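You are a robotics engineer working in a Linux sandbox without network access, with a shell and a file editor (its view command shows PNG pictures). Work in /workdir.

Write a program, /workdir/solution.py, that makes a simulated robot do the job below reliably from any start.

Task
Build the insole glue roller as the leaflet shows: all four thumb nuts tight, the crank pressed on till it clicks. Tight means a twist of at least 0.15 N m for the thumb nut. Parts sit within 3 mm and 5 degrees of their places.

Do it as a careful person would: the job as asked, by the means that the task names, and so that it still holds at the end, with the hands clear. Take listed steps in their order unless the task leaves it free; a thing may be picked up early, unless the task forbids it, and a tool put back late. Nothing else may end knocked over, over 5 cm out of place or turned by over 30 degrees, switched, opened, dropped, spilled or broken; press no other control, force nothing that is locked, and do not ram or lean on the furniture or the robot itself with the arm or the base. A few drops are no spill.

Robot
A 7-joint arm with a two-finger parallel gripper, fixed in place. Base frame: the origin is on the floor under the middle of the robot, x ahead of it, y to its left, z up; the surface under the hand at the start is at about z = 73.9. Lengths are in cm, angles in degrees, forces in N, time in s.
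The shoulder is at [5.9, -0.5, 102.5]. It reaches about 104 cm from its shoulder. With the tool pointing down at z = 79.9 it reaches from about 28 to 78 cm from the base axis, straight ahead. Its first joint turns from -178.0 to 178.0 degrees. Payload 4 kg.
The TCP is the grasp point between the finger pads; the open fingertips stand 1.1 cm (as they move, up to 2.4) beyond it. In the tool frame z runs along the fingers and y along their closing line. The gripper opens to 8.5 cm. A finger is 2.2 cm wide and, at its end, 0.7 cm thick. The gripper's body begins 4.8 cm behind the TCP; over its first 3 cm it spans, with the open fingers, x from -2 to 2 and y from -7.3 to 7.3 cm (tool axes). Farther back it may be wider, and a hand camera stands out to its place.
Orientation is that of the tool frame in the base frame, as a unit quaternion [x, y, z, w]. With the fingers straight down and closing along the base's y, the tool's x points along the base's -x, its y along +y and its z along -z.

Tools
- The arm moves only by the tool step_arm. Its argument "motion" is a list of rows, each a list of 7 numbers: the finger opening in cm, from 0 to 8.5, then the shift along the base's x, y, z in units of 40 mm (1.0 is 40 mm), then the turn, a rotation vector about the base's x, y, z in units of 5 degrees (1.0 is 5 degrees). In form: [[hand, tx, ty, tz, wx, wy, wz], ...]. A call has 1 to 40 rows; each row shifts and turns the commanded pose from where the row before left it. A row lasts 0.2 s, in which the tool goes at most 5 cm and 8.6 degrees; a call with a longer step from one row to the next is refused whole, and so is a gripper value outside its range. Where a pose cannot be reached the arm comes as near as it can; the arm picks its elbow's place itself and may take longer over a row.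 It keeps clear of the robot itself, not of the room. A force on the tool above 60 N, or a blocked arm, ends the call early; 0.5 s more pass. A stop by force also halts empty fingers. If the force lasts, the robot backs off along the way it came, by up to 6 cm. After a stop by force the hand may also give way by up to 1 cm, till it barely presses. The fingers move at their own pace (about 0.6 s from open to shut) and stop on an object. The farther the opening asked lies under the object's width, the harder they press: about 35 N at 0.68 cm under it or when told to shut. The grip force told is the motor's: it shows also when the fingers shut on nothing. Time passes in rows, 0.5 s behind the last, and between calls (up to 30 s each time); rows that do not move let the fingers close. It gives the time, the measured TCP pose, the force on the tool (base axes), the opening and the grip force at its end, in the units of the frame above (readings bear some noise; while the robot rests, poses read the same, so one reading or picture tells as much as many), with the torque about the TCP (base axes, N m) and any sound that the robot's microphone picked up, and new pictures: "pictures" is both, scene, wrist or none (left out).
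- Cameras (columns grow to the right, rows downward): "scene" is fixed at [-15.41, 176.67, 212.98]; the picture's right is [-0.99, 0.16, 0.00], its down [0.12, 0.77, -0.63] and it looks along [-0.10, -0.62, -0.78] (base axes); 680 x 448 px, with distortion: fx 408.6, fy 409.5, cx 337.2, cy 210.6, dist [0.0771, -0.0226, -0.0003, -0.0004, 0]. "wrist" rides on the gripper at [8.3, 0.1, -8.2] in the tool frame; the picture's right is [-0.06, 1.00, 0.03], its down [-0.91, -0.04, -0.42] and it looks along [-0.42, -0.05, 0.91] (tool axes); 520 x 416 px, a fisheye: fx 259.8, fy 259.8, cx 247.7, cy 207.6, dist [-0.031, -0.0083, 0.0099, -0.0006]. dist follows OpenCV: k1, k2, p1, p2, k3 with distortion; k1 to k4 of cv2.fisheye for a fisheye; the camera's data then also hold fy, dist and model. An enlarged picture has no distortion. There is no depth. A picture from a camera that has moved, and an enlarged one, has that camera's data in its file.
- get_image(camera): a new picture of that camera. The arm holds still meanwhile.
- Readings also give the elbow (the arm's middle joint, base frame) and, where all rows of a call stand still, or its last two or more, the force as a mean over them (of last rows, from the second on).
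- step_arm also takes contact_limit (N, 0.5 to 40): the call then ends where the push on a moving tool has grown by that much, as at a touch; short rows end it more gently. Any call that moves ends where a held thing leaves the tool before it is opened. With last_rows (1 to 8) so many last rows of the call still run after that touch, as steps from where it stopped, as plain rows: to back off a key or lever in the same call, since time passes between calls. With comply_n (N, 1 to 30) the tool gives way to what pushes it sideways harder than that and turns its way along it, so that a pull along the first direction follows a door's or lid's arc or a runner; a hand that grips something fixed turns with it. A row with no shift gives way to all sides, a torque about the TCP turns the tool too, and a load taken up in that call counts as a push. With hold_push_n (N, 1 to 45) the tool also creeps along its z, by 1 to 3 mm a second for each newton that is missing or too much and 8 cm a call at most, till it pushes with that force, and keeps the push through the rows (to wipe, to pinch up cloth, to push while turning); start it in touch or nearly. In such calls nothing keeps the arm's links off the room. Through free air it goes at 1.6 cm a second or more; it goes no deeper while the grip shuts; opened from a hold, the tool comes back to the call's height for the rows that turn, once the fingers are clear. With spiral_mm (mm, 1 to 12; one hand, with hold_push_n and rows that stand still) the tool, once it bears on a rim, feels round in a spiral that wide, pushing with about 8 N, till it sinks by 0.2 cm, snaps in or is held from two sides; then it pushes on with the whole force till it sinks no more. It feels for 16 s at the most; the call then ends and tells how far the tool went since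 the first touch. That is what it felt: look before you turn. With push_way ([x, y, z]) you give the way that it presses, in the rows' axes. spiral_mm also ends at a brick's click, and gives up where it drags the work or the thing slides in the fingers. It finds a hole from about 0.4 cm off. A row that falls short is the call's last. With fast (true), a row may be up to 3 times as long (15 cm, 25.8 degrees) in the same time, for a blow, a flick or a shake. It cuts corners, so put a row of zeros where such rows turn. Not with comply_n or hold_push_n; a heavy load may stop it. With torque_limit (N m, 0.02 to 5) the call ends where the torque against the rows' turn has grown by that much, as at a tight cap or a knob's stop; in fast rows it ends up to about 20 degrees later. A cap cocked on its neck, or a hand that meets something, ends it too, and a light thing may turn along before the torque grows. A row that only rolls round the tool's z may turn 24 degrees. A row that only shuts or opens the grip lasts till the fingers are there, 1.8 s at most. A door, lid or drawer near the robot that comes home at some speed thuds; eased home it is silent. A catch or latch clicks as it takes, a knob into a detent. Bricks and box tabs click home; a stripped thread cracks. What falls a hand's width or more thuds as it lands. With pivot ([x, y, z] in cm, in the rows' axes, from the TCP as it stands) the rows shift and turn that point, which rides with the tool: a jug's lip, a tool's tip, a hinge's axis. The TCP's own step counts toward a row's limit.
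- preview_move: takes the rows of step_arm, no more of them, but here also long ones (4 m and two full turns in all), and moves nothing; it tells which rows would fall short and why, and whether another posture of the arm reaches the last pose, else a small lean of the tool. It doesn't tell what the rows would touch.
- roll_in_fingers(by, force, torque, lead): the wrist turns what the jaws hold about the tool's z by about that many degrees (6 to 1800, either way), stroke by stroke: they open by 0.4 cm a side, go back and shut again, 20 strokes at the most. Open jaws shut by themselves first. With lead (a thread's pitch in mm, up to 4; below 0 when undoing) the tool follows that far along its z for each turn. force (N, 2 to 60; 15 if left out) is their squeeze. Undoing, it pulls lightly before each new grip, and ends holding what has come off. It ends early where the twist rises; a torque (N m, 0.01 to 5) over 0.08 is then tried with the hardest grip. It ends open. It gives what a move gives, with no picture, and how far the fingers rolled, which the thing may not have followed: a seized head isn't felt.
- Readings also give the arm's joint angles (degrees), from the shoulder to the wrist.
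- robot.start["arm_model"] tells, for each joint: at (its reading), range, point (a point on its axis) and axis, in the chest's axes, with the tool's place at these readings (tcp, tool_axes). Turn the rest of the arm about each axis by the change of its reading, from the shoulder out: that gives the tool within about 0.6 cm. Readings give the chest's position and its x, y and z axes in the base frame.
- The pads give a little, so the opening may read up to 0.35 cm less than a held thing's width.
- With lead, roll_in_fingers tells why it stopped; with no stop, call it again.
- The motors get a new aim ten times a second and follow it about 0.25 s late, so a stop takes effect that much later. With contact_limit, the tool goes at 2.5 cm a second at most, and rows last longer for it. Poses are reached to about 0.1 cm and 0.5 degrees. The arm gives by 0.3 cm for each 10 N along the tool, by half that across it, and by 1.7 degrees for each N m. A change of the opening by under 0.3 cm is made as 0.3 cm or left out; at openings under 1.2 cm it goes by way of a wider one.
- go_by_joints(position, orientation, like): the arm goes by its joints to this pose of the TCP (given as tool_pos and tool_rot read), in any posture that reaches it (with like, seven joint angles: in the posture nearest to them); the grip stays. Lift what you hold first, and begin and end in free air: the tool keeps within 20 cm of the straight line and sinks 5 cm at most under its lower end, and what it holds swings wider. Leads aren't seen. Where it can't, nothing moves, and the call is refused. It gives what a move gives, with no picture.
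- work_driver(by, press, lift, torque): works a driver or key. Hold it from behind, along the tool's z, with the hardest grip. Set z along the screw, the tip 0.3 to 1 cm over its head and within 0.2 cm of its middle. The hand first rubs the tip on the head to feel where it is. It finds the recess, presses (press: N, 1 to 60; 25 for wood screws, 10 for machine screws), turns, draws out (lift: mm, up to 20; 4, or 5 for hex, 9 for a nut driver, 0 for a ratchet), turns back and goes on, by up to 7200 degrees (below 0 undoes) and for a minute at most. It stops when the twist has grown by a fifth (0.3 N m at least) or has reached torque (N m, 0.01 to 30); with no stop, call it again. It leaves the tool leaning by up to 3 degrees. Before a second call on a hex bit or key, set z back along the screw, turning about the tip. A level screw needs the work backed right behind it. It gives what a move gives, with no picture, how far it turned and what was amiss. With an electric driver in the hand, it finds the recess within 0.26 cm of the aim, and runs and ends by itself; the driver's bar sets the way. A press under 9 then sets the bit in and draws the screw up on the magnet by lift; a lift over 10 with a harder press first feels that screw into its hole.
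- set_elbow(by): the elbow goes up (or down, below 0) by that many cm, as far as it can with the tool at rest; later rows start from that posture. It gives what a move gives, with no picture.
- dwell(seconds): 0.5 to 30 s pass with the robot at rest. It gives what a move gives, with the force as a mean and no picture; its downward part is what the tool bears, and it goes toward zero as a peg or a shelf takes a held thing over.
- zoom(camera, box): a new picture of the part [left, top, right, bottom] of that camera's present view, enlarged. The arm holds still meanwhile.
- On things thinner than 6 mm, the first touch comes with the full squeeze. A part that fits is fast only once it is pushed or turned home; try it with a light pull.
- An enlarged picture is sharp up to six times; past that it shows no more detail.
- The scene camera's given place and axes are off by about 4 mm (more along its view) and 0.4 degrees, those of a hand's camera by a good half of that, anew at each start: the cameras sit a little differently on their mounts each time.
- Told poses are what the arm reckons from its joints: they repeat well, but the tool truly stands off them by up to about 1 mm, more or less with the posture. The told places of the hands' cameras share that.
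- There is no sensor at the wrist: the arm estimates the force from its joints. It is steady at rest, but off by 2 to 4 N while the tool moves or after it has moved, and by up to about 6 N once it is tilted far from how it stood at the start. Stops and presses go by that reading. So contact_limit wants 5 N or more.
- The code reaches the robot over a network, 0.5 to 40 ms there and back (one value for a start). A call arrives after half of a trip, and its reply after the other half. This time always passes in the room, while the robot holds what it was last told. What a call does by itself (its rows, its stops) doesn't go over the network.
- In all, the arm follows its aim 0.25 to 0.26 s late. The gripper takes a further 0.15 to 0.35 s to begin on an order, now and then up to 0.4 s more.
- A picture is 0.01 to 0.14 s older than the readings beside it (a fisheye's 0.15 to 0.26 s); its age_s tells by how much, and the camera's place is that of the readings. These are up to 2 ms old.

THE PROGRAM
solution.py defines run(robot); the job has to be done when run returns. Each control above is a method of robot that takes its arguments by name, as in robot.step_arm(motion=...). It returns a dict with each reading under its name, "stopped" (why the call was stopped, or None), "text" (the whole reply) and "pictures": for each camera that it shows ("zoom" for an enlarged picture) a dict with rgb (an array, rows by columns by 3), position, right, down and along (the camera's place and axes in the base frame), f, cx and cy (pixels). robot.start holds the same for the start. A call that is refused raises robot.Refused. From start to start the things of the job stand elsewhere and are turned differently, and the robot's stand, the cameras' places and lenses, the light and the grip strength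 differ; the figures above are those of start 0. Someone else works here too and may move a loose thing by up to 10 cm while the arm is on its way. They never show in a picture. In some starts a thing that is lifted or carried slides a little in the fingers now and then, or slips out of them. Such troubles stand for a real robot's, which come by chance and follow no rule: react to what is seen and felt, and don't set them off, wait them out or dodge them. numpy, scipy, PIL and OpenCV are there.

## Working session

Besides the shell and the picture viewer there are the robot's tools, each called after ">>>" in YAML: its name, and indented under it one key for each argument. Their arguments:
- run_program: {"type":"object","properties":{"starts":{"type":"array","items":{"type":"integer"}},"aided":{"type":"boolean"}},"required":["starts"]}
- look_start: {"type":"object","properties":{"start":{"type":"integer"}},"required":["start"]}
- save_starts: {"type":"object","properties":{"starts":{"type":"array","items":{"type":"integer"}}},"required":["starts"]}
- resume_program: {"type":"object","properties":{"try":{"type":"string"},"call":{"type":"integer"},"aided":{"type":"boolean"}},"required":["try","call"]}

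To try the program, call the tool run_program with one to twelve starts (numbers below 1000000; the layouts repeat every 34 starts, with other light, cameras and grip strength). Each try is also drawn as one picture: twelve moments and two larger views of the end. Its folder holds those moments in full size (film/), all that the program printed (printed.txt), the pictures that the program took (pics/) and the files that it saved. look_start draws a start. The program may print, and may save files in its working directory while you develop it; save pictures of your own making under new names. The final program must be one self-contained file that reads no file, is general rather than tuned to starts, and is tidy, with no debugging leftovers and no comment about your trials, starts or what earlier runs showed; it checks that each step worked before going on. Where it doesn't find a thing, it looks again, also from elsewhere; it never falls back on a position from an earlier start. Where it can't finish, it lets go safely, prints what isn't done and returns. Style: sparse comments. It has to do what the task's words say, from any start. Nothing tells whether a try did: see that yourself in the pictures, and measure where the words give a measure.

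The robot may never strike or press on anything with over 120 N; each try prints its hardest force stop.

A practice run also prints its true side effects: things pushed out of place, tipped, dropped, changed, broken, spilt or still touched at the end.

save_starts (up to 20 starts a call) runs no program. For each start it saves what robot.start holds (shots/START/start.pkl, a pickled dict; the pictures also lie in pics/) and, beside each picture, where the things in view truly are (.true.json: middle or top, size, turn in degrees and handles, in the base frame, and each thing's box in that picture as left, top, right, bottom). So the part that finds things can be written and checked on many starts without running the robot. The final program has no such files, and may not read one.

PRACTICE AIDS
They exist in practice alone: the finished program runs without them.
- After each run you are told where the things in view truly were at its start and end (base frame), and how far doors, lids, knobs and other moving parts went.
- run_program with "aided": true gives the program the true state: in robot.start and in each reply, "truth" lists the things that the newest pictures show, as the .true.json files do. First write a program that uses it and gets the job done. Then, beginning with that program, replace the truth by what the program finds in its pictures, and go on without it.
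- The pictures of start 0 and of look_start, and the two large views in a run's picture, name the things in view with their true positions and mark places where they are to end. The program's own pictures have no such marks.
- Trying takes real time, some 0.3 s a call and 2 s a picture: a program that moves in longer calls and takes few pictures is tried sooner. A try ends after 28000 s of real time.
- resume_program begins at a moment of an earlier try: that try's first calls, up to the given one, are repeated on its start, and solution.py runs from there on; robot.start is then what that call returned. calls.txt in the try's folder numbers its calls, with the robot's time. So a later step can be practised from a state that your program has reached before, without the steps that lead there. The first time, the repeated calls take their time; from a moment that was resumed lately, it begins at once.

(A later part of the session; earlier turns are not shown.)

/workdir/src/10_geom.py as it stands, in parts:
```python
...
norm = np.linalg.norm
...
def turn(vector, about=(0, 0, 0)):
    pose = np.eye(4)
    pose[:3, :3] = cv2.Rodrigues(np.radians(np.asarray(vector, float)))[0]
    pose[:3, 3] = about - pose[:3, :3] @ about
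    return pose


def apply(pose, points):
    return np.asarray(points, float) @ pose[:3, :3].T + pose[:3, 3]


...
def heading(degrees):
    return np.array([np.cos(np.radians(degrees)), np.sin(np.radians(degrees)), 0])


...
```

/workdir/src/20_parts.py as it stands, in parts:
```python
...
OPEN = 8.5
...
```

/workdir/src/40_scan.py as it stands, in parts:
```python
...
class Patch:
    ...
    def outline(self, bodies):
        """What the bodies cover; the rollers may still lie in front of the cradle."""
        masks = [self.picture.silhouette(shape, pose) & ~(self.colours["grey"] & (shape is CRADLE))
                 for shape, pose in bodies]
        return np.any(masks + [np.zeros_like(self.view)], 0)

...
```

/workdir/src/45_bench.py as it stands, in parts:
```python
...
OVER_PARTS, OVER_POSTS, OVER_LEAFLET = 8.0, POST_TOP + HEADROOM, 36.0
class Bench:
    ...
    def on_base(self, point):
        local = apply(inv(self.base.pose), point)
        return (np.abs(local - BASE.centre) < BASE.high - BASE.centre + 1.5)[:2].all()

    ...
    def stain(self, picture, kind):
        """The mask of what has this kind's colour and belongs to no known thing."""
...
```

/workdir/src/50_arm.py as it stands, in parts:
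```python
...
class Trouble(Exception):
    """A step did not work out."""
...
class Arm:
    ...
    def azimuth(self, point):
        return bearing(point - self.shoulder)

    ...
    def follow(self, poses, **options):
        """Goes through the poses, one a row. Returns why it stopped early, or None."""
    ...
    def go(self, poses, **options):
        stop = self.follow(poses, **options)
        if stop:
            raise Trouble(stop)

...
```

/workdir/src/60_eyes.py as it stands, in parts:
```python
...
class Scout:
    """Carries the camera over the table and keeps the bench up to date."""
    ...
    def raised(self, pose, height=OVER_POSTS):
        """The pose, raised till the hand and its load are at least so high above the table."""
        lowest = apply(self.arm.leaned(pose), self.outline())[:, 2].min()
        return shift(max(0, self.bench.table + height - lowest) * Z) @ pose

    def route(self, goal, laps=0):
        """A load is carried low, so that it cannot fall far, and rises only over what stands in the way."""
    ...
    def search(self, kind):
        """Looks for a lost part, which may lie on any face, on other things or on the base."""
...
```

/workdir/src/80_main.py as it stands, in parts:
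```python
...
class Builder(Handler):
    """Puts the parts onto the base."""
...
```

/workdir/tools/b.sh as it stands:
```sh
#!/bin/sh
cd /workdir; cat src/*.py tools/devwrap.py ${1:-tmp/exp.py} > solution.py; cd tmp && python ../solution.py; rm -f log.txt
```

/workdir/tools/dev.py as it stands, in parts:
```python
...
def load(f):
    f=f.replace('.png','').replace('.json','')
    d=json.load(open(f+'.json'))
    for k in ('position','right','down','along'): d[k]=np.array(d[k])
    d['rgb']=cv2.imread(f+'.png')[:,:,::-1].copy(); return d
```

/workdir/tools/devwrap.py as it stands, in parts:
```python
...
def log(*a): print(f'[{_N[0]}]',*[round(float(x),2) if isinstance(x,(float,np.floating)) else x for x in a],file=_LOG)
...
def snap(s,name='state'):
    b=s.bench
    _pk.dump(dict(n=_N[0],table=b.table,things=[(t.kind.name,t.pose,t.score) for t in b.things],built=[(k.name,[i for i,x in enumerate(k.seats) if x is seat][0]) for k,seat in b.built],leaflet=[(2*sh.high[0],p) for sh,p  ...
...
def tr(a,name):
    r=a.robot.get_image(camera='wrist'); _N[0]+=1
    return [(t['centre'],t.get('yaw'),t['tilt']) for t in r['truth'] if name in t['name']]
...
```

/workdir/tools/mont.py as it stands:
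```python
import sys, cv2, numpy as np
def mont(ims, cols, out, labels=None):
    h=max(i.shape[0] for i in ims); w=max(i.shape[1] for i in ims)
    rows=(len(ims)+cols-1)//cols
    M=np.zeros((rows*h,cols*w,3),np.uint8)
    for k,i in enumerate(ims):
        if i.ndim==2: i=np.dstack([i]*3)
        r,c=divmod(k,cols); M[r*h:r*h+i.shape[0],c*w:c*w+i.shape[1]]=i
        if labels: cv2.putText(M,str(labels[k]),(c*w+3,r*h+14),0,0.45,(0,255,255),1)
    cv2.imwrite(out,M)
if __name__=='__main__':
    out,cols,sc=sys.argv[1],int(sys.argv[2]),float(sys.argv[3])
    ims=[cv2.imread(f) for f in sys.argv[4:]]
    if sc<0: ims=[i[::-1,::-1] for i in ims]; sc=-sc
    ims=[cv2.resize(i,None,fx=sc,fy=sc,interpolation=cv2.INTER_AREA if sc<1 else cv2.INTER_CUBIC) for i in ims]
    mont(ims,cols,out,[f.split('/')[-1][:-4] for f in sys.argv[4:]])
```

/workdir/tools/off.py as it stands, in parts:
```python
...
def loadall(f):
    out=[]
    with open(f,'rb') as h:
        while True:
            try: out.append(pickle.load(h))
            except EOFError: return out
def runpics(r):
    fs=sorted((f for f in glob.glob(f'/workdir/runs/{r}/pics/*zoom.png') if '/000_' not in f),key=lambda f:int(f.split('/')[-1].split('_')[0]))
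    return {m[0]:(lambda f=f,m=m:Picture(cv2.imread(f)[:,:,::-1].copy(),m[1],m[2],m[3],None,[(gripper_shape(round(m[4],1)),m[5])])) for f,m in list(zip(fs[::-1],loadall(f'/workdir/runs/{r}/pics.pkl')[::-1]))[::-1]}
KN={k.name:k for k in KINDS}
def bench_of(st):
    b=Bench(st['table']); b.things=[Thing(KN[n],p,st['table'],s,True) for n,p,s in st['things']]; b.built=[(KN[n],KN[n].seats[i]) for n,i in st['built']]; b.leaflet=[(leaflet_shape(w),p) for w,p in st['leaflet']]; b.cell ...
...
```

```bash
cd /workdir && cat > tmp/drop.py <<'E'
import re as _re
_S=int(_re.search(r'start(\d+)',_os.getcwd()).group(1)) if 'start' in _os.getcwd() else 0
_rng=np.random.default_rng(_S+SEED)
_tv=Scout.travel; _last=[None]; _cnt=Counter()
def _t(self,goal,height=OVER_POSTS):
    a=self.arm
    if self.load and _last[0] is not self.seen:
        _last[0]=self.seen; key=(self.load.name,len(self.bench.built))
        if not _cnt[key] and _rng.random()<P.get(self.load.name.split()[0],P['*']):
            _cnt[key]+=1
            path=self.route(self.raised(goal,height)); n=int(2+_rng.random()*(len(path)-3)*FRAC)
            a.go(path[:n]); harsh=_rng.random()<HARSH and not self.load.rolls
            if harsh:
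                p=turn(_rng.uniform(35,60)*heading(a.azimuth(a.aim[:3,3])+_rng.choice([0,180])+_rng.uniform(-25,25)),a.aim[:3,3])@a.aim
                h=apply(a.aim,self.outline())[:,2].min()-self.bench.table
                with suppress(Trouble): _tv(self,p,max(h,8))
                a.grip=OPEN; a.follow([a.aim]*5)
            else:
                a.grip=min(OPEN,self.grip.width+1.5); a.follow((path[n:]+[path[-1]]*5)[:5])
            log('DROPPED',self.load.name,'harsh' if harsh else '',a.aim[:3,3]-self.bench.table*Z,'on base' if self.bench.on_base(a.aim[:3,3]) else '')
            raise Trouble('injected drop')
        _cnt[key]+=1
    _tv(self,goal,height)
Scout.travel=_t
def truth_near(s,kind,at):
    t=sorted(tr(s.arm,kind.name),key=lambda t:norm(np.array(t[0])-at))[:1]
    return t and (np.array(t[0][0]),t[0][1],t[0][2])
_ex=Scout.examine
def _e(self,kind,near):
    snap(self,'exam'); t=_tm.process_time(); _ex(self,kind,near); tt=truth_near(self,kind,near); log('  TRUTH',tt,'cpu',_tm.process_time()-t)
    _pk.dump((_N[0],kind.name,near,tt),open('examtruth.pkl','ab'))
Scout.examine=_e
if not ROLL: Builder.tighten=lambda self,seat:None
E
cat > tmp/exp.py <<'E'
SEED=0; P={'*':.6,'ribbed':.3,'rubber':.3,'glue':.4,'feed':.4,'buffer':.4}; FRAC=.7; HARSH=.5; ROLL=False
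E
cat tmp/drop.py >> tmp/exp.py; sh tools/b.sh; cat /tmp/bash_jobs.1000/1527cd117895/stdout | tail -12 | sed "s/'bearing 3.[0-9] w7.58 t0 d0.6'//g"
```

```text
12 52 [, ]
13 58 [, ]
14 55 [, ]
15 52 [, ]
16 47 [, ]
17 60 [, ]
18 46 [, ]
19 55 [, , 'crank 3.1 w2.2 t45 d0']
20 53 [, ]
21 70 ['bottom 4.1 w7.58 t30 d0', 'bottom 4.2 w7.58 t30 d0', 'middle 3.9 w1.78 t4 d1.2', 'middle 3.9 w1.78 t4 d1.2', 'bearing 4.0 w1.78 t4 d0.9', 'bearing 3.9 w1.78 t4 d0.9', 'top 5.8 w2.2 t0 d0']
22 56 [, ]
23 64 [, ]
```

>>> run_program:
  starts: [3,5,21,32,7,30]
  aided: true

```text
start 3: the program ran to its end; ended at 1621 s after 798 calls; force stops 0; side effects: none; picture: runs/021_start3/film.png
truly, at the start (base frame, cm): glue roller base middle [40.2, 37.8, 82.5], turned -40.0 degrees; glue trough middle [25.0, 32.2, 75.8], turned 112.0 degrees; bottom bearing middle [42.3, 54.2, 76.3], turned 139.0 degrees; bottom bearing middle [57.2, 30.2, 76.3], turned 66.0 degrees; ribbed roller middle [21.7, 54.5, 77.7], turned -135.0 degrees; feed plate middle [37.1, 19.5, 77.7], turned -127.0 degrees; middle bearing middle [65.3, 18.2, 76.9], turned 43.0 degrees; middle bearing middle [54.4, 43.4, 76.9], turned 156.0 degrees; rubber roller middle [26.5, 60.8, 77.7], turned 45.0 degrees; bearing cover middle [53.1, 2.4, 75.5], turned -104.0 degrees; bearing cover middle [60.9, 39.5, 75.5], turned 35.0 degrees; buffer sleeve middle [39.3, 8.7, 75.7], turned -55.0 degrees; buffer sleeve middle [49.6, 51.2, 75.7], turned -67.0 degrees; buffer sleeve middle [55.0, 16.0, 75.7], turned 24.0 degrees; buffer sleeve middle [78.5, 18.4, 75.7], turned -110.0 degrees; top bridge middle [11.3, 49.3, 75.2], turned -52.0 degrees
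truly, at the end (base frame, cm): glue roller base middle [40.2, 37.8, 82.5], turned -40.0 degrees; bottom bearing middle [35.1, 43.9, 77.9], turned 140.0 degrees; bottom bearing middle [47.2, 33.9, 77.9], turned 141.0 degrees; feed plate middle [37.9, 34.9, 79.3], turned -40.0 degrees; middle bearing middle [35.1, 43.9, 81.7], turned 140.0 degrees; middle bearing middle [47.2, 33.8, 81.7], turned 140.0 degrees; rubber roller middle [41.2, 38.9, 83.9], turned -130.0 degrees; bearing cover middle [35.1, 43.8, 84.7], turned -40.0 degrees; bearing cover middle [47.2, 33.9, 84.7], turned 140.0 degrees; buffer sleeve middle [33.4, 41.8, 86.5], turned -17.0 degrees; buffer sleeve middle [36.9, 46.0, 86.5], turned -91.0 degrees; buffer sleeve middle [45.4, 31.8, 86.5], turned 34.0 degrees; buffer sleeve middle [48.9, 36.0, 86.5], turned 88.0 degrees; top bridge middle [41.2, 38.8, 88.0], turned 140.0 degrees; thumb nut middle [33.4, 41.8, 90.1], turned -80.0 degrees; thumb nut middle [48.9, 36.0, 90.1], turned 111.0 degrees
The glue roller is built: all four thumb nuts are tight and the crank has clicked on.

start 5: the program ran to its end; ended at 1832 s after 986 calls; force stops 0; side effects: none; picture: runs/021_start5/film.png
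truly, at the start (base frame, cm): glue roller base middle [52.3, -0.5, 82.0], turned -68.0 degrees; glue trough middle [39.9, 11.3, 75.2], turned -140.0 degrees; bottom bearing middle [46.6, -29.5, 75.7], turned 98.0 degrees; bottom bearing middle [66.9, -39.5, 75.7], turned -33.0 degrees; ribbed roller middle [48.0, 25.1, 77.1], turned -168.0 degrees; feed plate middle [38.4, -2.9, 77.2], turned -60.0 degrees; middle bearing middle [71.3, -20.3, 76.4], turned 55.0 degrees; middle bearing middle [39.5, -15.8, 76.4], turned -99.0 degrees; rubber roller middle [55.5, 27.8, 77.1], turned 12.0 degrees; bearing cover middle [74.3, -31.2, 75.0], turned 87.0 degrees; bearing cover middle [50.9, -43.0, 75.0], turned 64.0 degrees; buffer sleeve middle [73.6, -3.8, 75.1], turned 98.0 degrees; buffer sleeve middle [57.2, 14.4, 75.1], turned 74.0 degrees; buffer sleeve middle [68.2, 4.6, 75.1], turned -136.0 degrees; buffer sleeve middle [69.4, -3.0, 75.1], turned 29.0 degrees; top bridge middle [34.0, 24.0, 74.7], turned -131.0 degrees
truly, at the end (base frame, cm): glue roller base middle [52.3, -0.5, 82.0], turned -68.0 degrees; glue trough middle [53.6, -0.1, 76.8], turned 112.0 degrees; bottom bearing middle [56.5, -7.2, 77.4], turned 112.0 degrees; bottom bearing middle [50.8, 7.3, 77.3], turned -68.0 degrees; ribbed roller middle [52.2, 3.4, 80.0], turned 35.0 degrees; feed plate middle [38.4, -2.9, 77.2], turned -60.0 degrees; middle bearing middle [71.3, -20.3, 76.4], turned 55.0 degrees; middle bearing middle [39.5, -15.8, 76.4], turned -99.0 degrees; rubber roller middle [55.5, 27.8, 77.1], turned 12.0 degrees; bearing cover middle [74.3, -31.2, 75.0], turned 87.0 degrees; bearing cover middle [50.9, -43.0, 75.0], turned 64.0 degrees; buffer sleeve middle [73.6,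 -3.8, 75.1], turned 98.0 degrees; buffer sleeve middle [57.2, 14.4, 75.1], turned 74.0 degrees; buffer sleeve middle [68.2, 4.6, 75.1], turned -136.0 degrees; buffer sleeve middle [69.4, -3.0, 75.1], turned 29.0 degrees; top bridge middle [34.0, 24.0, 74.7], turned -131.0 degrees
Stopped, because no ribbed roller is to be seen. Not built in: 1 x ribbed roller, 1 x feed plate, 2 x middle bearing, 1 x rubber roller, 2 x bearing cover, 4 x buffer sleeve, 1 x top bridge, 4 x thumb nut, 1 x crank.

start 21: the program ran to its end; ended at 2082 s after 1121 calls; force stops 0; side effects: none; picture: runs/021_start21/film.png
truly, at the start (base frame, cm): glue roller base middle [49.8, 52.8, 82.5], turned -38.0 degrees; glue trough middle [32.5, 40.4, 75.8], turned -120.0 degrees; bottom bearing middle [57.7, 19.2, 76.3], turned 145.0 degrees; bottom bearing middle [53.0, 34.1, 76.3], turned 141.0 degrees; ribbed roller middle [28.9, 64.0, 77.7], turned -138.0 degrees; feed plate middle [46.2, 24.0, 77.7], turned -68.0 degrees; middle bearing middle [64.5, 33.0, 76.9], turned -45.0 degrees; middle bearing middle [75.1, 25.5, 76.9], turned 25.0 degrees; rubber roller middle [34.1, 70.0, 77.7], turned 42.0 degrees; bearing cover middle [49.0, 14.7, 75.5], turned -74.0 degrees; bearing cover middle [45.7, 37.1, 75.5], turned 32.0 degrees; buffer sleeve middle [77.1, 35.0, 75.7], turned 3.0 degrees; buffer sleeve middle [67.2, 30.1, 75.7], turned 17.0 degrees; buffer sleeve middle [61.0, 36.4, 75.7], turned 128.0 degrees; top bridge middle [17.2, 56.8, 75.2], turned -19.0 degrees; thumb nut middle [40.9, 35.7, 75.4], turned -50.0 degrees
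truly, at the end (base frame, cm): glue roller base middle [49.8, 52.8, 82.5], turned -38.0 degrees; glue trough middle [50.7, 54.0, 77.4], turned 142.0 degrees; bottom bearing middle [44.6, 58.7, 77.9], turned -37.0 degrees; bottom bearing middle [56.9, 49.1, 77.9], turned -38.0 degrees; ribbed roller middle [41.8, 60.2, 81.3], turned -104.0 degrees; feed plate middle [46.2, 24.0, 77.7], turned -68.0 degrees; middle bearing middle [64.5, 33.0, 76.9], turned -45.0 degrees; middle bearing middle [75.1, 25.5, 76.9], turned 25.0 degrees; rubber roller middle [34.1, 70.1, 77.7], turned 42.0 degrees; bearing cover middle [49.0, 14.7, 75.5], turned -74.0 degrees; bearing cover middle [45.7, 37.1, 75.5], turned 32.0 degrees; buffer sleeve middle [77.1, 35.0, 75.7], turned 3.0 degrees; buffer sleeve middle [83.0, 16.6, 75.7], turned -158.0 degrees; buffer sleeve middle [61.0, 36.4, 75.7], turned 128.0 degrees; top bridge middle [17.2, 56.8, 75.2], turned -19.0 degrees; thumb nut middle [40.9, 35.7, 75.4], turned -50.0 degrees
Stopped, because the ribbed roller does not go on. Not built in: 1 x ribbed roller, 1 x feed plate, 2 x middle bearing, 1 x rubber roller, 2 x bearing cover, 4 x buffer sleeve, 1 x top bridge, 4 x thumb nut, 1 x crank.

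start 32: the program ran to its end; ended at 2018 s after 940 calls; force stops 0; side effects: none; picture: runs/021_start32/film.png
truly, at the start (base frame, cm): glue roller base middle [41.3, 47.3, 82.3], turned 41.0 degrees; glue trough middle [26.0, 38.7, 75.6], turned -53.0 degrees; bottom bearing middle [86.8, 27.8, 76.1], turned -32.0 degrees; bottom bearing middle [50.7, 39.3, 76.1], turned 27.0 degrees; ribbed roller middle [27.2, 61.9, 77.5], turned -145.0 degrees; feed plate middle [36.3, 24.4, 77.5], turned -60.0 degrees; middle bearing middle [50.2, 0.8, 76.7], turned 66.0 degrees; middle bearing middle [47.6, 15.0, 76.7], turned 112.0 degrees; rubber roller middle [33.0, 67.2, 77.5], turned 35.0 degrees; bearing cover middle [74.5, 10.8, 75.3], turned 146.0 degrees; bearing cover middle [59.4, 23.3, 75.3], turned 89.0 degrees; buffer sleeve middle [41.7, 15.9, 75.5], turned 110.0 degrees; buffer sleeve middle [40.1, 33.5, 75.5], turned -169.0 degrees; buffer sleeve middle [49.3, 29.9, 75.5], turned -47.0 degrees; buffer sleeve middle [44.2, 28.1, 75.5], turned -23.0 degrees; top bridge middle [15.2, 60.5, 75.0], turned -64.0 degrees
truly, at the end (base frame, cm): glue roller base middle [41.3, 47.3, 82.3], turned 41.0 degrees; glue trough middle [40.4, 48.4, 77.2], turned -139.0 degrees; bottom bearing middle [46.3, 53.5, 77.7], turned 41.0 degrees; bottom bearing middle [34.5, 43.3, 77.7], turned 41.0 degrees; ribbed roller middle [41.2, 49.1, 79.2], turned -49.0 degrees; feed plate middle [43.7, 44.5, 79.1], turned 41.0 degrees; middle bearing middle [34.5, 43.3, 81.5], turned -139.0 degrees; middle bearing middle [46.2, 53.5, 81.5], turned -139.0 degrees; rubber roller middle [40.4, 48.4, 83.7], turned -49.0 degrees; bearing cover middle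 [34.5, 43.3, 84.5], turned -139.0 degrees; bearing cover middle [46.2, 53.5, 84.5], turned -139.0 degrees; buffer sleeve middle [48.0, 51.5, 86.3], turned 144.0 degrees; buffer sleeve middle [44.5, 55.5, 86.3], turned -103.0 degrees; buffer sleeve middle [36.2, 41.2, 86.3], turned -37.0 degrees; buffer sleeve middle [32.7, 45.3, 86.3], turned 30.0 degrees; top bridge middle [40.4, 48.4, 87.8], turned -140.0 degrees
Stopped, because the crank cannot be got at. Not built in: 1 x crank.

start 7: the program ran to its end; ended at 1599 s after 779 calls; force stops 0; side effects: gr shelf was dropped, not set down; picture: runs/021_start7/film.png
truly, at the start (base frame, cm): glue roller base middle [44.7, 7.9, 82.6], turned -77.0 degrees; glue trough middle [30.5, 14.8, 75.8], turned -87.0 degrees; bottom bearing middle [27.9, -23.8, 76.3], turned 1.0 degrees; bottom bearing middle [37.7, -12.8, 76.3], turned 3.0 degrees; ribbed roller middle [46.7, 34.3, 77.7], turned 179.0 degrees; feed plate middle [29.4, 0.2, 77.8], turned 39.0 degrees; middle bearing middle [40.5, -19.4, 77.0], turned -81.0 degrees; middle bearing middle [57.1, -9.4, 77.0], turned 19.0 degrees; rubber roller middle [54.5, 35.2, 77.7], turned -1.0 degrees; bearing cover middle [36.1, -38.0, 75.5], turned -14.0 degrees; bearing cover middle [48.0, -25.8, 75.5], turned 7.0 degrees; buffer sleeve middle [49.8, -10.3, 75.7], turned -19.0 degrees; buffer sleeve middle [34.4, -30.5, 75.7], turned 139.0 degrees; buffer sleeve middle [75.1, -15.9, 75.7], turned -33.0 degrees; buffer sleeve middle [48.6, -7.1, 75.7], turned 118.0 degrees; top bridge middle [33.3, 36.4, 75.2], turned 127.0 degrees
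truly, at the end (base frame, cm): glue roller base middle [44.7, 7.9, 82.6], turned -77.0 degrees; glue trough middle [46.1, 8.2, 77.4], turned 103.0 degrees; bottom bearing middle [44.3, 15.8, 77.9], turned 103.0 degrees; bottom bearing middle [47.9, 0.6, 77.9], turned 103.0 degrees; ribbed roller middle [46.4, 7.1, 79.5], turned 13.0 degrees; feed plate middle [36.6, 7.4, 77.0], turned -60.0 degrees; middle bearing middle [40.5, -19.4, 77.0], turned -81.0 degrees; middle bearing middle [57.1, -9.4, 77.0], turned 19.0 degrees; rubber roller middle [54.5, 35.2, 77.7], turned -1.0 degrees; bearing cover middle [36.1, -38.0, 75.5], turned -14.0 degrees; bearing cover middle [48.0, -25.8, 75.5], turned 7.0 degrees; buffer sleeve middle [49.8, -10.3, 75.7], turned -19.0 degrees; buffer sleeve middle [34.4, -30.5, 75.7], turned 139.0 degrees; buffer sleeve middle [75.1, -15.9, 75.7], turned -33.0 degrees; buffer sleeve middle [48.6, -7.1, 75.7], turned 118.0 degrees; top bridge middle [33.3, 36.4, 75.2], turned 127.0 degrees
Stopped, because the feed plate does not go on. Not built in: 1 x feed plate, 2 x middle bearing, 1 x rubber roller, 2 x bearing cover, 4 x buffer sleeve, 1 x top bridge, 4 x thumb nut, 1 x crank.

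start 30: the program ran to its end; ended at 1306 s after 718 calls; force stops 0; side effects: none; picture: runs/021_start30/film.png
truly, at the start (base frame, cm): glue roller base middle [44.9, -46.9, 81.9], turned -68.0 degrees; glue trough middle [36.7, -23.2, 75.1], turned -151.0 degrees; bottom bearing middle [-3.7, -61.8, 75.6], turned 104.0 degrees; bottom bearing middle [33.5, -55.8, 75.6], turned 15.0 degrees; ribbed roller middle [59.3, -23.6, 77.0], turned 132.0 degrees; feed plate middle [27.2, -32.9, 77.1], turned -5.0 degrees; middle bearing middle [28.1, -58.3, 76.3], turned -33.0 degrees; middle bearing middle [6.0, -56.1, 76.3], turned 48.0 degrees; rubber roller middle [65.3, -28.8, 77.0], turned -48.0 degrees; bearing cover middle [13.4, -74.9, 74.8], turned 159.0 degrees; bearing cover middle [8.5, -46.2, 74.8], turned -59.0 degrees; buffer sleeve middle [17.6, -48.2, 75.0], turned -65.0 degrees; buffer sleeve middle [19.7, -70.7, 75.0], turned -67.0 degrees; buffer sleeve middle [6.3, -40.5, 75.0], turned -159.0 degrees; buffer sleeve middle [17.0, -42.5, 75.0], turned -112.0 degrees; top bridge middle [50.6, -13.5, 74.5], turned 165.0 degrees
truly, at the end (base frame, cm): glue roller base middle [44.9, -46.9, 81.9], turned -68.0 degrees; glue trough middle [46.2, -46.4, 76.7], turned 112.0 degrees; bottom bearing middle [3.4, -17.9, 5.5], turned -93.0 degrees; bottom bearing middle [49.2, -53.6, 77.2], turned -67.0 degrees; ribbed roller middle [59.3, -23.6, 77.0], turned 132.0 degrees; feed plate middle [27.2, -32.9, 77.1], turned -5.0 degrees; middle bearing middle [28.1, -58.3, 76.3], turned -33.0 degrees; middle bearing middle [6.0, -56.1, 76.3], turned 48.0 degrees; rubber roller middle [65.3, -28.8, 77.0], turned -48.0 degrees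; bearing cover middle [13.4, -74.9, 74.8], turned 159.0 degrees; bearing cover middle [8.5, -46.2, 74.8], turned -59.0 degrees; buffer sleeve middle [17.6, -48.2, 75.0], turned -65.0 degrees; buffer sleeve middle [19.7, -70.7, 75.0], turned -67.0 degrees; buffer sleeve middle [17.0, -42.5, 75.0], turned -112.0 degrees; top bridge middle [50.6, -13.5, 74.5], turned 165.0 degrees; thumb nut middle [21.2, -53.0, 74.8], turned 88.0 degrees
Stopped, because no bottom bearing is to be seen. Not built in: 1 x bottom bearing, 1 x ribbed roller, 1 x feed plate, 2 x middle bearing, 1 x rubber roller, 2 x bearing cover, 4 x buffer sleeve, 1 x top bridge, 4 x thumb nut, 1 x crank.
```

```bash
cd /workdir; tail -10 /tmp/bash_jobs.1000/1527cd117895/stdout | sed "s/'bearing 3.[0-9] w7.58 t0 d0.6'//g" | grep "'"; cat > tools/ev.sh <<'E'
#!/bin/sh
grep -E "DROPPED|TROUBLE [^i]|examined|TRUTH|RELAY$2" /workdir/runs/$1/log.txt | sed -e 's/array//; s/  */ /g; s/cost.* w / w /' | awk '/TRUTH/{sub(/^\[[0-9]*\]/,""); printf " %s",$0; next}{printf "\n%s",$0}' | cut -c1-190
E
chmod +x tools/ev.sh; tools/ev.sh 021_start3; tools/ev.sh 021_start32
```

```text
27 44 [, , 'crank 3.3 w2.2 t45 d0']
30 61 [, , 'crank 3.1 w2.2 t45 d0']
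32 59 [, , 'crank 3.1 w2.2 t45 d0']

[60] DROPPED glue trough [28.02 34.03 20.06] 
[80] examined glue trough [25.3 32.3 75.78] 4 [25.12 32.28 75.78] 0.0 0.82  TRUTH (([25.1, 32.3, 75.8]), 111.0, 0) cpu 3.26
[111] DROPPED bottom bearing harsh [42.38 53.79 12.51] 
[130] examined bottom bearing [43.59 52.41 75.59] 4 [43.54 52.41 75.59] 90.0 0.95  TRUTH (([43.6, 52.4, 75.6]), -148.0, 90) cpu 3.08
[150] bottom bearing RELAY  w 7.58 tilt 0.0 0.0 drop 0
[160] DROPPED bottom bearing [25.03 61.3 9.63] 
[179] examined bottom bearing [35.41 57.88 75.59] 4 [35.38 57.87 75.59] 90.0 0.94  TRUTH (([35.4, 57.9, 75.6]), -143.0, 90) cpu 3.15
[180] bottom bearing RELAY  w 7.58 tilt 0.0 0.0 drop 0
[195] bottom bearing RELAY  w 7.58 tilt 0.0 0.0 drop 0
[315] DROPPED rubber roller [37.33 47.24 20.81] on base
[334] examined rubber roller [35.84 52.53 76.89] 4 [35.84 52.59 76.89] 60.0 0.8  TRUTH (([35.9, 52.6, 76.9]), -42.0, 90) cpu 4.32
[335] rubber roller RELAY  w 4.38 tilt 16.96 8.0 drop 0
[378] DROPPED bearing cover [53.19 7.34 6.98] 
[396] examined bearing cover [53.47 3.68 75.48] 4 [53.42 3.76 75.48] 0.0 0.92  TRUTH (([53.5, 3.8, 75.5]), -108.0, 0) cpu 2.55
[425] DROPPED bearing cover [53.15 36.63 20.61] on base
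[445] examined bearing cover [58.32 39.42 75.48] 4 [58.31 39.49 75.48] 0.0 0.94  TRUTH (([58.3, 39.5, 75.5]), 19.0, 0) cpu 3.02
[539] DROPPED buffer sleeve harsh [65.04 29.07 10.93] 
[558] examined buffer sleeve [64.37 31.97 75.59] 4 [64.35 31.98 75.6 ] 90.0 0.82  TRUTH (([64.3, 32. , 75.5]), 19.0, 90) cpu 3.16
[609] DROPPED thumb nut harsh [51.66 24.48 12.41] 
[627] examined thumb nut [51.49 26.95 75.44] 4 [51.46 26.97 75.44] 0.0 0.94  TRUTH (([47.4, 9. , 75.4]), -116.0, 0) cpu 2.66
[732] TROUBLE the thumb nut does not go onto its seat
[754] examined thumb nut [58. 31. 75.44] 4 [58.01 30.93 75.44] 0.0 0.96  TRUTH (([58. , 30.9, 75.4]), 97.0, 0) cpu 3.19

[64] TROUBLE the glue trough is not in the fingers
[83] examined glue trough [19.7 44.29 75.59] 4 [19.67 44.26 75.59] 0.0 0.83  TRUTH (([19.6, 44.3, 75.6]), -53.0, 0) cpu 3.09
[95] DROPPED glue trough harsh [23.08 45.63 14.78] 
[114] examined glue trough [22.28 43.38 75.59] 4 [22.27 43.43 75.59] 0.0 0.81  TRUTH (([22.3, 43.5, 75.6]), -93.0, 0) cpu 2.98
[222] DROPPED middle bearing [42.71 31.73 14.2 ] 
[241] examined middle bearing [50.5 21.92 75.4 ] 4 [50.51 21.97 75.4 ] 90.0 0.97  TRUTH (([50.5, 22. , 75.4]), 151.0, 90) cpu 3.72
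[346] DROPPED bearing cover harsh [56.25 27.4 10.94] 
[366] examined bearing cover [56.3 22.5 75.29] 4 [56.27 22.5 75.29] 180.0 0.98  TRUTH (([56.3, 22.6, 75.3]), -115.0, 180) cpu 3.76
[385] bearing cover RELAY  w 7.58 tilt 60.0 30.0 drop 0.28
[413] examined bearing cover [33. 24. 75.4] 4 [32.86 24.08 75.4 ] 90.0 0.95  TRUTH (([32.8, 24.1, 75.4]), 29.0, 90) cpu 3.14
[414] bearing cover RELAY  w 7.58 tilt 0.0 0.0 drop 0
[486] DROPPED buffer sleeve [37.07 40.51 20.24] on base
[505] examined buffer sleeve [48. 42.75 75.47] 3 [48. 42.76 75.47] 0.0 0.98  TRUTH (([48. , 42.8, 75.5]), -89.0, 180) cpu 2.11
[563] DROPPED buffer sleeve harsh [40.13 33.6 10.81] 
[583] examined buffer sleeve [41.16 30.65 75.4 ] 4 [41.15 30.63 75.4 ] 90.0 0.89  TRUTH (([41.1, 30.7, 75.3]), -165.0, 90) cpu 2.84
[615] DROPPED top bridge [40.4 48.35 20.01] on base
[634] examined top bridge [28.26 51.5 75. ] 4 [28.54 51.14 76.82] 11.45 0.86  TRUTH (([28.5, 51.2, 76.8]), -149.0, 169) cpu 3.3
[665] DROPPED thumb nut harsh [42.24 33.04 11.06] 
[684] examined thumb nut [26.44 27.83 75.25] 4 [26.4 27.78 75.25] 0.0 0.96  TRUTH (([26.4, 27.8, 75.2]), 104.0, 0) cpu 3.04
[772] DROPPED crank harsh [59.99 41.82 14.8 ] 
[791] examined crank [56.21 39.43 76.98] 4 [56.44 40.44 75.41] 67.11 0.9  TRUTH [] cpu 3.1
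[792] crank RELAY  w 5.5 tilt 10.38 50.0 drop 0
[807] crank RELAY  w 5.5 tilt 60.0 30.0 drop 0
[828] examined crank [50.08 24.91 76.98] 4 [50.32 23.93 75.41] 54.04 0.88  TRUTH [] cpu 3.28
[829] crank RELAY  w 5.5 tilt 27.34 30.0 drop 0
[868] examined crank [42.64 10.26 76.98] 4 [42.64 9.34 75.4 ] 51.7 0.87  TRUTH [] cpu 2.06
[869] crank RELAY  w 5.5 tilt 39.1 17.96 drop 0
[886] crank RELAY  w 2.2 tilt 0.0 0.0 drop 0
[889] crank RELAY  w 2.2 tilt 0.0 0.0 drop 0
[896] TROUBLE the crank is not in the fingers
[916] examined crank [38.27 24.52 77.28] 4 [38.22 24.53 77.17] 134.53 0.9  TRUTH [] cpu 3.21
[917] TROUBLE the crank cannot be got at
[934] examined crank [38.22 24.53 77.17] 4 [38.22 24.55 77.18] 134.42 0.9  TRUTH [] cpu 3.26
[935] TROUBLE the crank cannot be got at
```

```bash
cd /workdir && tools/ev.sh 021_start5 | head -24; tools/ev.sh 021_start21 | head -26;  tools/ev.sh 021_start7 | head -40; tools/ev.sh 021_start30 | head -8
```

```text
[96] DROPPED bottom bearing harsh [ 66.77 -37.03 12.52] 
[116] examined bottom bearing [ 72.33 -37.93 75.08] 4 [ 72.28 -37.88 75.08] 90.0 0.97  TRUTH (([ 72.2, -37.9, 75.1]), -89.0, 90) cpu 2.56
[117] bottom bearing RELAY  w 7.58 tilt 15.0 15.0 drop 0
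[161] DROPPED ribbed roller [53.68 0.02 21.11] on base
[181] examined ribbed roller [49.76 10.61 75.87] 4 [ 54.8 7.09 101.27] 52.44 0.0  TRUTH (([52.2, 3.4, 80. ]), 35.0, 110) cpu 2.0
[195] examined ribbed roller [40.61 -0.95 75.87] 4 [ 48.39 -3.68 100.79] 170.76 0.0  TRUTH (([52.2, 3.4, 80. ]), 35.0, 110) cpu 1.85
[210] examined ribbed roller [56.83 5.02 82.59] 4 [ 62.27 1.28 107.78] 34.29 0.0  TRUTH (([52.2, 3.4, 80. ]), 35.0, 110) cpu 2.1
[228] examined ribbed roller [60.83 -9.01 75.87] 4 [ 65.45 -13.7 100.54] 34.06 0.0  TRUTH (([52.2, 3.4, 80. ]), 35.0, 110) cpu 1.99
[249] examined ribbed roller [53.47 9.71 82.57] 4 [ 53.12 1.57 107.12] 168.67 0.0  TRUTH (([52.2, 3.4, 80. ]), 35.0, 110) cpu 2.46
[264] examined ribbed roller [38.44 25.4 75.86] 4 [ 47.91 21.57 100.06] 48.39 0.0  TRUTH (([52.2, 3.4, 80. ]), 35.0, 110) cpu 2.38
[280] examined ribbed roller [36.35 4.01 75.86] 4 [32.35 10.52 98.03] 140.66 0.0  TRUTH (([52.2, 3.4, 80. ]), 35.0, 110) cpu 2.0
[296] examined ribbed roller [46.29 -9.18 82.58] 4 [ 39.61 -6.63 109.34] 115.01 0.0  TRUTH (([52.2, 3.4, 80. ]), 35.0, 110) cpu 1.87
[312] examined ribbed roller [ 69.41 -22.01 75.87] 4 [ 74.54 -27.6 100.97] 35.35 0.0  TRUTH (([52.2, 3.4, 80. ]), 35.0, 110) cpu 2.21
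[326] examined ribbed roller [42.09 -9.03 75.87] 4 [ 48.61 -12.88 101.89] 28.32 0.0  TRUTH (([52.2, 3.4, 80. ]), 35.0, 110) cpu 1.81
[344] examined ribbed roller [ 83.86 -10.04 75.86] 4 [ 87.68 -14.88 101.27] 129.96 0.0  TRUTH (([52.2, 3.4, 80. ]), 35.0, 110) cpu 1.99
[360] examined ribbed roller [ 40.57 -18.43 75.86] 4 [ 51. -25.71 99.24] 140.5 0.0  TRUTH (([52.2, 3.4, 80. ]), 35.0, 110) cpu 1.7
[379] examined ribbed roller [62.45 1.19 82.57] 4 [ 66.27 -2.82 108.07] 37.5 0.0  TRUTH (([52.2, 3.4, 80. ]), 35.0, 110) cpu 2.08  TRUTH (([52.2, 3.4, 80. ]), 35.0, 110) cpu 0.31
[421] examined ribbed roller [ 55.32 -39.51 75.86] 4 [ 64.3 -33.8 97.24] 137.65 0.0  TRUTH (([52.2, 3.4, 80. ]), 35.0, 110) cpu 1.92
[437] examined ribbed roller [ 71.22 -33.34 75.86] 4 [ 74.63 -38.43 102.27] 48.17 0.0  TRUTH (([52.2, 3.4, 80. ]), 35.0, 110) cpu 1.62
[454] examined ribbed roller [ 60.41 -40.79 75.86] 4 [ 65.18 -43.98 102.45] 51.81 0.0  TRUTH (([52.2, 3.4, 80. ]), 35.0, 110) cpu 1.59
[469] examined ribbed roller [ 51.38 -45.18 75.86] 4 [ 55.83 -48.74 102.4 ] 55.75 0.0  TRUTH (([52.2, 3.4, 80. ]), 35.0, 110) cpu 1.91
[487] examined ribbed roller [64.59 -5.32 82.57] 4 [ 68.19 -9.25 107.67] 32.45 0.0  TRUTH (([52.2, 3.4, 80. ]), 35.0, 110) cpu 1.98
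[505] examined ribbed roller [63.5 6.51 82.57] 4 [ 68.94 2.77 107.76] 34.29 0.0  TRUTH (([52.2, 3.4, 80. ]), 35.0, 110) cpu 2.02

[113] DROPPED ribbed roller [46.89 56.59 21.11] on base
[133] examined ribbed roller [40.99 60.5 77.78] 4 [ 41.59 68.61 102.59] 34.17 0.0  TRUTH (([41.8, 60.2, 81.3]), -104.0, 80) cpu 2.03
[151] examined ribbed roller [41.68 60.64 76.97] 4 [ 44.85 56.1 102.89] 23.87 0.0  TRUTH (([41.8, 60.2, 81.3]), -104.0, 80) cpu 2.08
[168] examined ribbed roller [41.67 60.65 76.97] 4 [ 48.7 65.46 101.53] 46.47 0.0  TRUTH (([41.8, 60.2, 81.3]), -104.0, 80) cpu 1.89
[186] examined ribbed roller [38.8 61.76 76.46] 4 [ 39.91 63.84 103.14] 90.06 0.0  TRUTH (([41.8, 60.2, 81.3]), -104.0, 80) cpu 2.12
[202] examined ribbed roller [37.47 71.76 76.46] 4 [ 43.82 70.37 102.76] 46.53 0.0  TRUTH (([41.8, 60.2, 81.3]), -104.0, 80) cpu 1.75
[217] examined ribbed roller [61.57 41.32 76.46] 4 [ 66.37 38.94 103.59] 54.2 0.0  TRUTH (([41.8, 60.2, 81.3]), -104.0, 80) cpu 1.99
[234] examined ribbed roller [40.68 60.91 77.78] 4 [ 43.09 55.32 103.66] 156.14 0.0  TRUTH (([41.8, 60.2, 81.3]), -104.0, 80) cpu 2.25
[251] examined ribbed roller [41.93 61.36 76.97] 4 [ 41.23 71.66 103.37] 57.47 0.0  TRUTH (([41.8, 60.2, 81.3]), -104.0, 80) cpu 2.11
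[268] examined ribbed roller [41.65 60.5 76.97] 4 [ 35.25 64.13 101.61] 99.0 0.0  TRUTH (([41.8, 60.2, 81.3]), -104.0, 80) cpu 2.13
[285] examined ribbed roller [41.7 60.62 76.97] 4 [ 43.74 70.96 101.03] 40.29 0.0  TRUTH (([41.8, 60.2, 81.3]), -104.0, 80) cpu 2.04
[302] examined ribbed roller [41.68 60.61 76.97] 4 [ 35.53 64.82 103.21] 72.32 0.0  TRUTH (([41.8, 60.2, 81.3]), -104.0, 80) cpu 1.96
[319] examined ribbed roller [41.68 60.61 76.97] 4 [ 44.19 54.9 102.59] 137.16 0.0  TRUTH (([41.8, 60.2, 81.3]), -104.0, 80) cpu 2.11
[336] examined ribbed roller [41.7 60.61 76.97] 4 [ 47.54 64.64 102.27] 35.04 0.0  TRUTH (([41.8, 60.2, 81.3]), -104.0, 80) cpu 2.02
[355] examined ribbed roller [39.11 61.82 76.46] 4 [ 40.56 63.85 101.43] 18.49 0.0  TRUTH (([41.8, 60.2, 81.3]), -104.0, 80) cpu 2.2
[371] examined ribbed roller [37.77 71.38 76.46] 4 [ 44.33 70.27 102.62] 43.76 0.0  TRUTH (([41.8, 60.2, 81.3]), -104.0, 80) cpu 1.84
[387] examined ribbed roller [17.46 59.25 76.46] 4 [ 16.08 58.56 100.76] 55.92 0.0  TRUTH (([41.8, 60.2, 81.3]), -104.0, 80) cpu 2.27
[405] examined ribbed roller [40.98 61.48 76.97] 4 [ 34.45 65.79 104.15] 118.73 0.0  TRUTH (([41.8, 60.2, 81.3]), -104.0, 80) cpu 1.98
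[422] examined ribbed roller [41.74 60.51 77.78] 4 [ 44.38 56.28 106.4 ] 139.27 0.0  TRUTH (([41.8, 60.2, 81.3]), -104.0, 80) cpu 2.01
[439] examined ribbed roller [41.68 60.6 76.97] 4 [ 38.47 63.79 102.23] 102.6 0.0  TRUTH (([41.8, 60.2, 81.3]), -104.0, 80) cpu 2.0
[456] examined ribbed roller [41.7 60.51 77.78] 4 [ 33.53 60.01 102. ] 44.19 0.0  TRUTH (([41.8, 60.2, 81.3]), -104.0, 80) cpu 2.19
[474] examined ribbed roller [38.97 61.82 76.45] 4 [ 41.75 63.12 101.87] 33.04 0.0  TRUTH (([41.8, 60.2, 81.3]), -104.0, 80) cpu 1.91
[490] examined ribbed roller [36.63 72.75 76.45] 4 [ 31.37 61.59 104.8 ] 31.39 0.0  TRUTH (([41.8, 60.2, 81.3]), -104.0, 80) cpu 1.82
[506] examined ribbed roller [17.47 59.23 76.45] 4 [ 14.82 59.3 101.71] 77.69 0.0  TRUTH (([41.8, 60.2, 81.3]), -104.0, 80) cpu 1.97
[523] examined ribbed roller [40.77 60.58 77.78] 4 [ 35.51 66.61 102.66] 98.73 0.0  TRUTH (([41.8, 60.2, 81.3]), -104.0, 80) cpu 2.05

[126] DROPPED ribbed roller [48.39 25.74 19.72] 
[144] examined ribbed roller [46.28 33.7 77.75] 4 [ 50.74 33.46 105.47] 48.54 0.0  TRUTH (([46.6, 33.6, 78.3]), -6.0, 87) cpu 2.55
[161] examined ribbed roller [44.28 33.76 76.42] 4 [ 50.03 36.52 101.86] 29.63 0.0  TRUTH (([46.6, 33.6, 78.3]), -6.0, 87) cpu 2.5
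[176] examined ribbed roller [47.6 15.95 83.13] 4 [ 51.31 14.83 109.7 ] 52.4 0.0  TRUTH (([46.6, 33.6, 78.3]), -6.0, 87) cpu 2.39
[190] examined ribbed roller [27.11 2.92 76.42] 4 [ 32.52 -0.16 104.91] 46.61 0.0  TRUTH (([46.6, 33.6, 78.3]), -6.0, 87) cpu 1.67
[208] examined ribbed roller [50.77 6.57 83.17] 4 [ 44.93 -4.67 110.17] 122.99 0.0  TRUTH (([46.6, 33.6, 78.3]), -6.0, 87) cpu 2.12
[223] examined ribbed roller [50.13 24.89 76.43] 4 [46.55 33.61 78.26] 171.49 0.77  TRUTH (([46.6, 33.6, 78.3]), -6.0, 87) cpu 2.63
[253] DROPPED feed plate [39.6 5.87 23.92] on base
[272] examined feed plate [34.7 7.52 76.43] 4 [ 30.64 10.03 100.91] 86.33 0.0  TRUTH (([36.6, 7.4, 77. ]), -60.0, 48) cpu 2.55
[287] examined feed plate [51.19 25.06 76.43] 4 [ 53.01 30.77 101.93] 145.61 0.0  TRUTH (([36.6, 7.4, 77. ]), -60.0, 48) cpu 2.2
[304] examined feed plate [56.34 -9.45 76.43] 4 [ 60.47 -11.97 101.48] 24.7 0.0  TRUTH (([36.6, 7.4, 77. ]), -60.0, 48) cpu 2.35
[320] examined feed plate [34.71 6.36 77.39] 4 [ 30.87 8.48 102.88] 55.12 0.0  TRUTH (([36.6, 7.4, 77. ]), -60.0, 48) cpu 2.58
[338] examined feed plate [34.61 6.5 77.39] 4 [ 36.18 -1.08 103.34] 47.16 0.0  TRUTH (([36.6, 7.4, 77. ]), -60.0, 48) cpu 2.49
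[354] examined feed plate [34.64 6.46 77.39] 4 [ 36.99 1.93 103.88] 38.27 0.0  TRUTH (([36.6, 7.4, 77. ]), -60.0, 48) cpu 2.65
[370] examined feed plate [34.64 6.44 77.39] 4 [36.46 1.71 98.04] 82.22 0.35  TRUTH (([36.6, 7.4, 77. ]), -60.0, 48) cpu 2.59
[386] examined feed plate [34.61 6.47 77.39] 4 [ 28.68 9.25 101.53] 51.15 0.0  TRUTH (([36.6, 7.4, 77. ]), -60.0, 48) cpu 2.38
[402] examined feed plate [34.62 6.36 77.39] 4 [ 29.5 8.44 101.84] 52.74 0.0  TRUTH (([36.6, 7.4, 77. ]), -60.0, 48) cpu 2.61
[418] examined feed plate [34.61 6.34 77.39] 4 [ 31.02 5.16 102. ] 94.23 0.0  TRUTH (([36.6, 7.4, 77. ]), -60.0, 48) cpu 2.4
[434] examined feed plate [34.61 6.32 77.39] 4 [ 37.96 -1.24 104.72] 52.5 0.0  TRUTH (([36.6, 7.4, 77. ]), -60.0, 48) cpu 2.47
[450] examined feed plate [34.62 6.46 77.39] 4 [ 34.92 -0.68 102.69] 35.64 0.0  TRUTH (([36.6, 7.4, 77. ]), -60.0, 48) cpu 2.21
[466] examined feed plate [34.62 6.45 77.39] 4 [ 37.29 -0.62 104.45] 42.93 0.0  TRUTH (([36.6, 7.4, 77. ]), -60.0, 48) cpu 2.44
[482] examined feed plate [34.62 6.34 77.39] 4 [ 36.34 -0.52 101.6 ] 40.87 0.0  TRUTH (([36.6, 7.4, 77. ]), -60.0, 48) cpu 2.52
[498] examined feed plate [34.64 6.47 77.39] 4 [ 35.67 0.12 102.74] 72.47 0.0  TRUTH (([36.6, 7.4, 77. ]), -60.0, 48) cpu 2.66
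[516] examined feed plate [34.64 6.46 77.39] 4 [ 38.28 -0.41 105.45] 49.5 0.0  TRUTH (([36.6, 7.4, 77. ]), -60.0, 48) cpu 2.3
[532] examined feed plate [34.61 6.43 77.39] 4 [ 29.41 10.23 102.21] 99.29 0.0  TRUTH (([36.6, 7.4, 77. ]), -60.0, 48) cpu 2.55
[548] examined feed plate [34.62 6.35 77.39] 4 [ 38.52 -0.36 104.97] 43.24 0.0  TRUTH (([36.6, 7.4, 77. ]), -60.0, 48) cpu 2.77
[564] examined feed plate [34.63 6.47 77.39] 4 [ 30.97 10.27 103.51] 73.57 0.0  TRUTH (([36.6, 7.4, 77. ]), -60.0, 48) cpu 2.5
[580] examined feed plate [34.62 6.45 77.39] 4 [ 36.6 -0.34 104.37] 37.64 0.0  TRUTH (([36.6, 7.4, 77. ]), -60.0, 48) cpu 2.54
[596] examined feed plate [34.61 6.32 77.39] 4 [ 37.57 -1.48 104.77] 49.08 0.0  TRUTH (([36.6, 7.4, 77. ]), -60.0, 48) cpu 2.59
[612] examined feed plate [34.62 6.33 77.39] 4 [ 29.89 9.28 101.37] 77.9 0.0  TRUTH (([36.6, 7.4, 77. ]), -60.0, 48) cpu 2.15
[628] examined feed plate [34.61 6.33 77.39] 4 [ 38.53 0.31 105.63] 53.31 0.0  TRUTH (([36.6, 7.4, 77. ]), -60.0, 48) cpu 2.41
[644] examined feed plate [34.63 6.48 77.39] 4 [ 30.81 9.35 101.06] 92.74 0.0  TRUTH (([36.6, 7.4, 77. ]), -60.0, 48) cpu 2.26
[660] examined feed plate [34.61 6.34 77.39] 4 [ 28.06 8.82 101.54] 51.11 0.0  TRUTH (([36.6, 7.4, 77. ]), -60.0, 48) cpu 2.51
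[676] examined feed plate [34.61 6.35 77.39] 4 [ 34.06 0.07 103.59] 48.88 0.0  TRUTH (([36.6, 7.4, 77. ]), -60.0, 48) cpu 2.67
[694] examined feed plate [34.63 6.48 77.39] 4 [ 35.03 -0.38 103.33] 34.34 0.0  TRUTH (([36.6, 7.4, 77. ]), -60.0, 48) cpu 2.8
[710] examined feed plate [34.66 6.33 77.39] 4 [ 40.37 0.79 104.37] 38.42 0.0  TRUTH (([36.6, 7.4, 77. ]), -60.0, 48) cpu 2.41
[726] examined feed plate [34.61 6.47 77.39] 4 [ 37.27 -0.67 104.04] 35.77 0.0  TRUTH (([36.6, 7.4, 77. ]), -60.0, 48) cpu 2.61
[742] examined feed plate [34.64 6.46 77.39] 4 [ 36.64 0.26 102.37] 31.66 0.0  TRUTH (([36.6, 7.4, 77. ]), -60.0, 48) cpu 2.86
[758] examined feed plate [34.62 6.46 77.39] 4 [ 37.98 -1.12 104.21] 51.51 0.0  TRUTH (([36.6, 7.4, 77. ]), -60.0, 48) cpu 2.69

[46] DROPPED glue trough harsh [ 37.81 -24.89 14.39] 
[64] examined glue trough [ 41.03 -19.92 75.15] 4 [ 41.05 -19.93 75.15] 0.0 0.9  TRUTH (([ 41.1, -19.9, 75.1]), 171.0, 0) cpu 3.34
[95] DROPPED bottom bearing harsh [ -3.03 -61.69 13.55] 
[118] examined bottom bearing [ 68.56 -20.65 75.75] 3 [ 72.32 -21.39 100.13] 29.8 0.0  TRUTH (([ 33.5, -55.8, 75.6]), 15.0, 0) cpu 1.15
[132] examined bottom bearing [ 56.96 -31.41 75.75] 3 [ 59.67 -33.18 100.32] 6.39 0.0  TRUTH (([ 33.5, -55.8, 75.6]), 15.0, 0) cpu 1.27
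[148] examined bottom bearing [ 60.5 -35.25 75.75] 4 [ 63.43 -37.01 100.23] 38.53 0.0  TRUTH (([ 33.5, -55.8, 75.6]), 15.0, 0) cpu 1.52  TRUTH (([ 33.5, -55.8, 75.6]), 15.0, 0) cpu 0.32
[188] examined bottom bearing [ 63.34 -22.57 75.75] 3 [ 66.27 -24.13 100.21] 6.14 0.0  TRUTH (([ 33.5, -55.8, 75.6]), 15.0, 0) cpu 0.76
```

```bash
cd /workdir && cat > tmp/t_exam.py <<'E'
exec(open('/workdir/tools/off.py').read())
def cases(r):
    P=runpics(r); out=[]
    for st,(n,name,near,tt) in zip(loadall(f'/workdir/runs/{r}/exam.pkl'),loadall(f'/workdir/runs/{r}/examtruth.pkl')):
        out.append((n-1,st,KN[name],near,tt,[P[k] for k in P if st['n']<k<=n]))
    return out
def views_of(c):
    n,st,kind,near,tt,ps=c; b=bench_of(st); ps=[p() for p in ps]; f0=ps[0].f
    return b,[p for p in ps if abs(p.f-f0)<1],[p for p in ps if abs(p.f-f0)>=1]
if __name__=='__main__':
    ims=[]
    for r,n in (('021_start5',181),('021_start21',133),('021_start7',144),('021_start7',272)):
        c=[c for c in cases(r) if c[0]==n][0]; b,W,C=views_of(c); row=[]
        for w in W[::3]:
            im=w.rgb[:,:,::-1].copy(); row.append(cv2.resize(im,(380,380))); m=b.stain(w,c[2]); im[m]=im[m]//2+np.uint8([127,0,127]); row.append(cv2.resize(im,(380,380)))
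        ims.append(np.hstack(row))
    cv2.imwrite('/workdir/tmp/a.png',np.vstack(ims))
E
python tmp/t_exam.py
```

```text
(no output)
```

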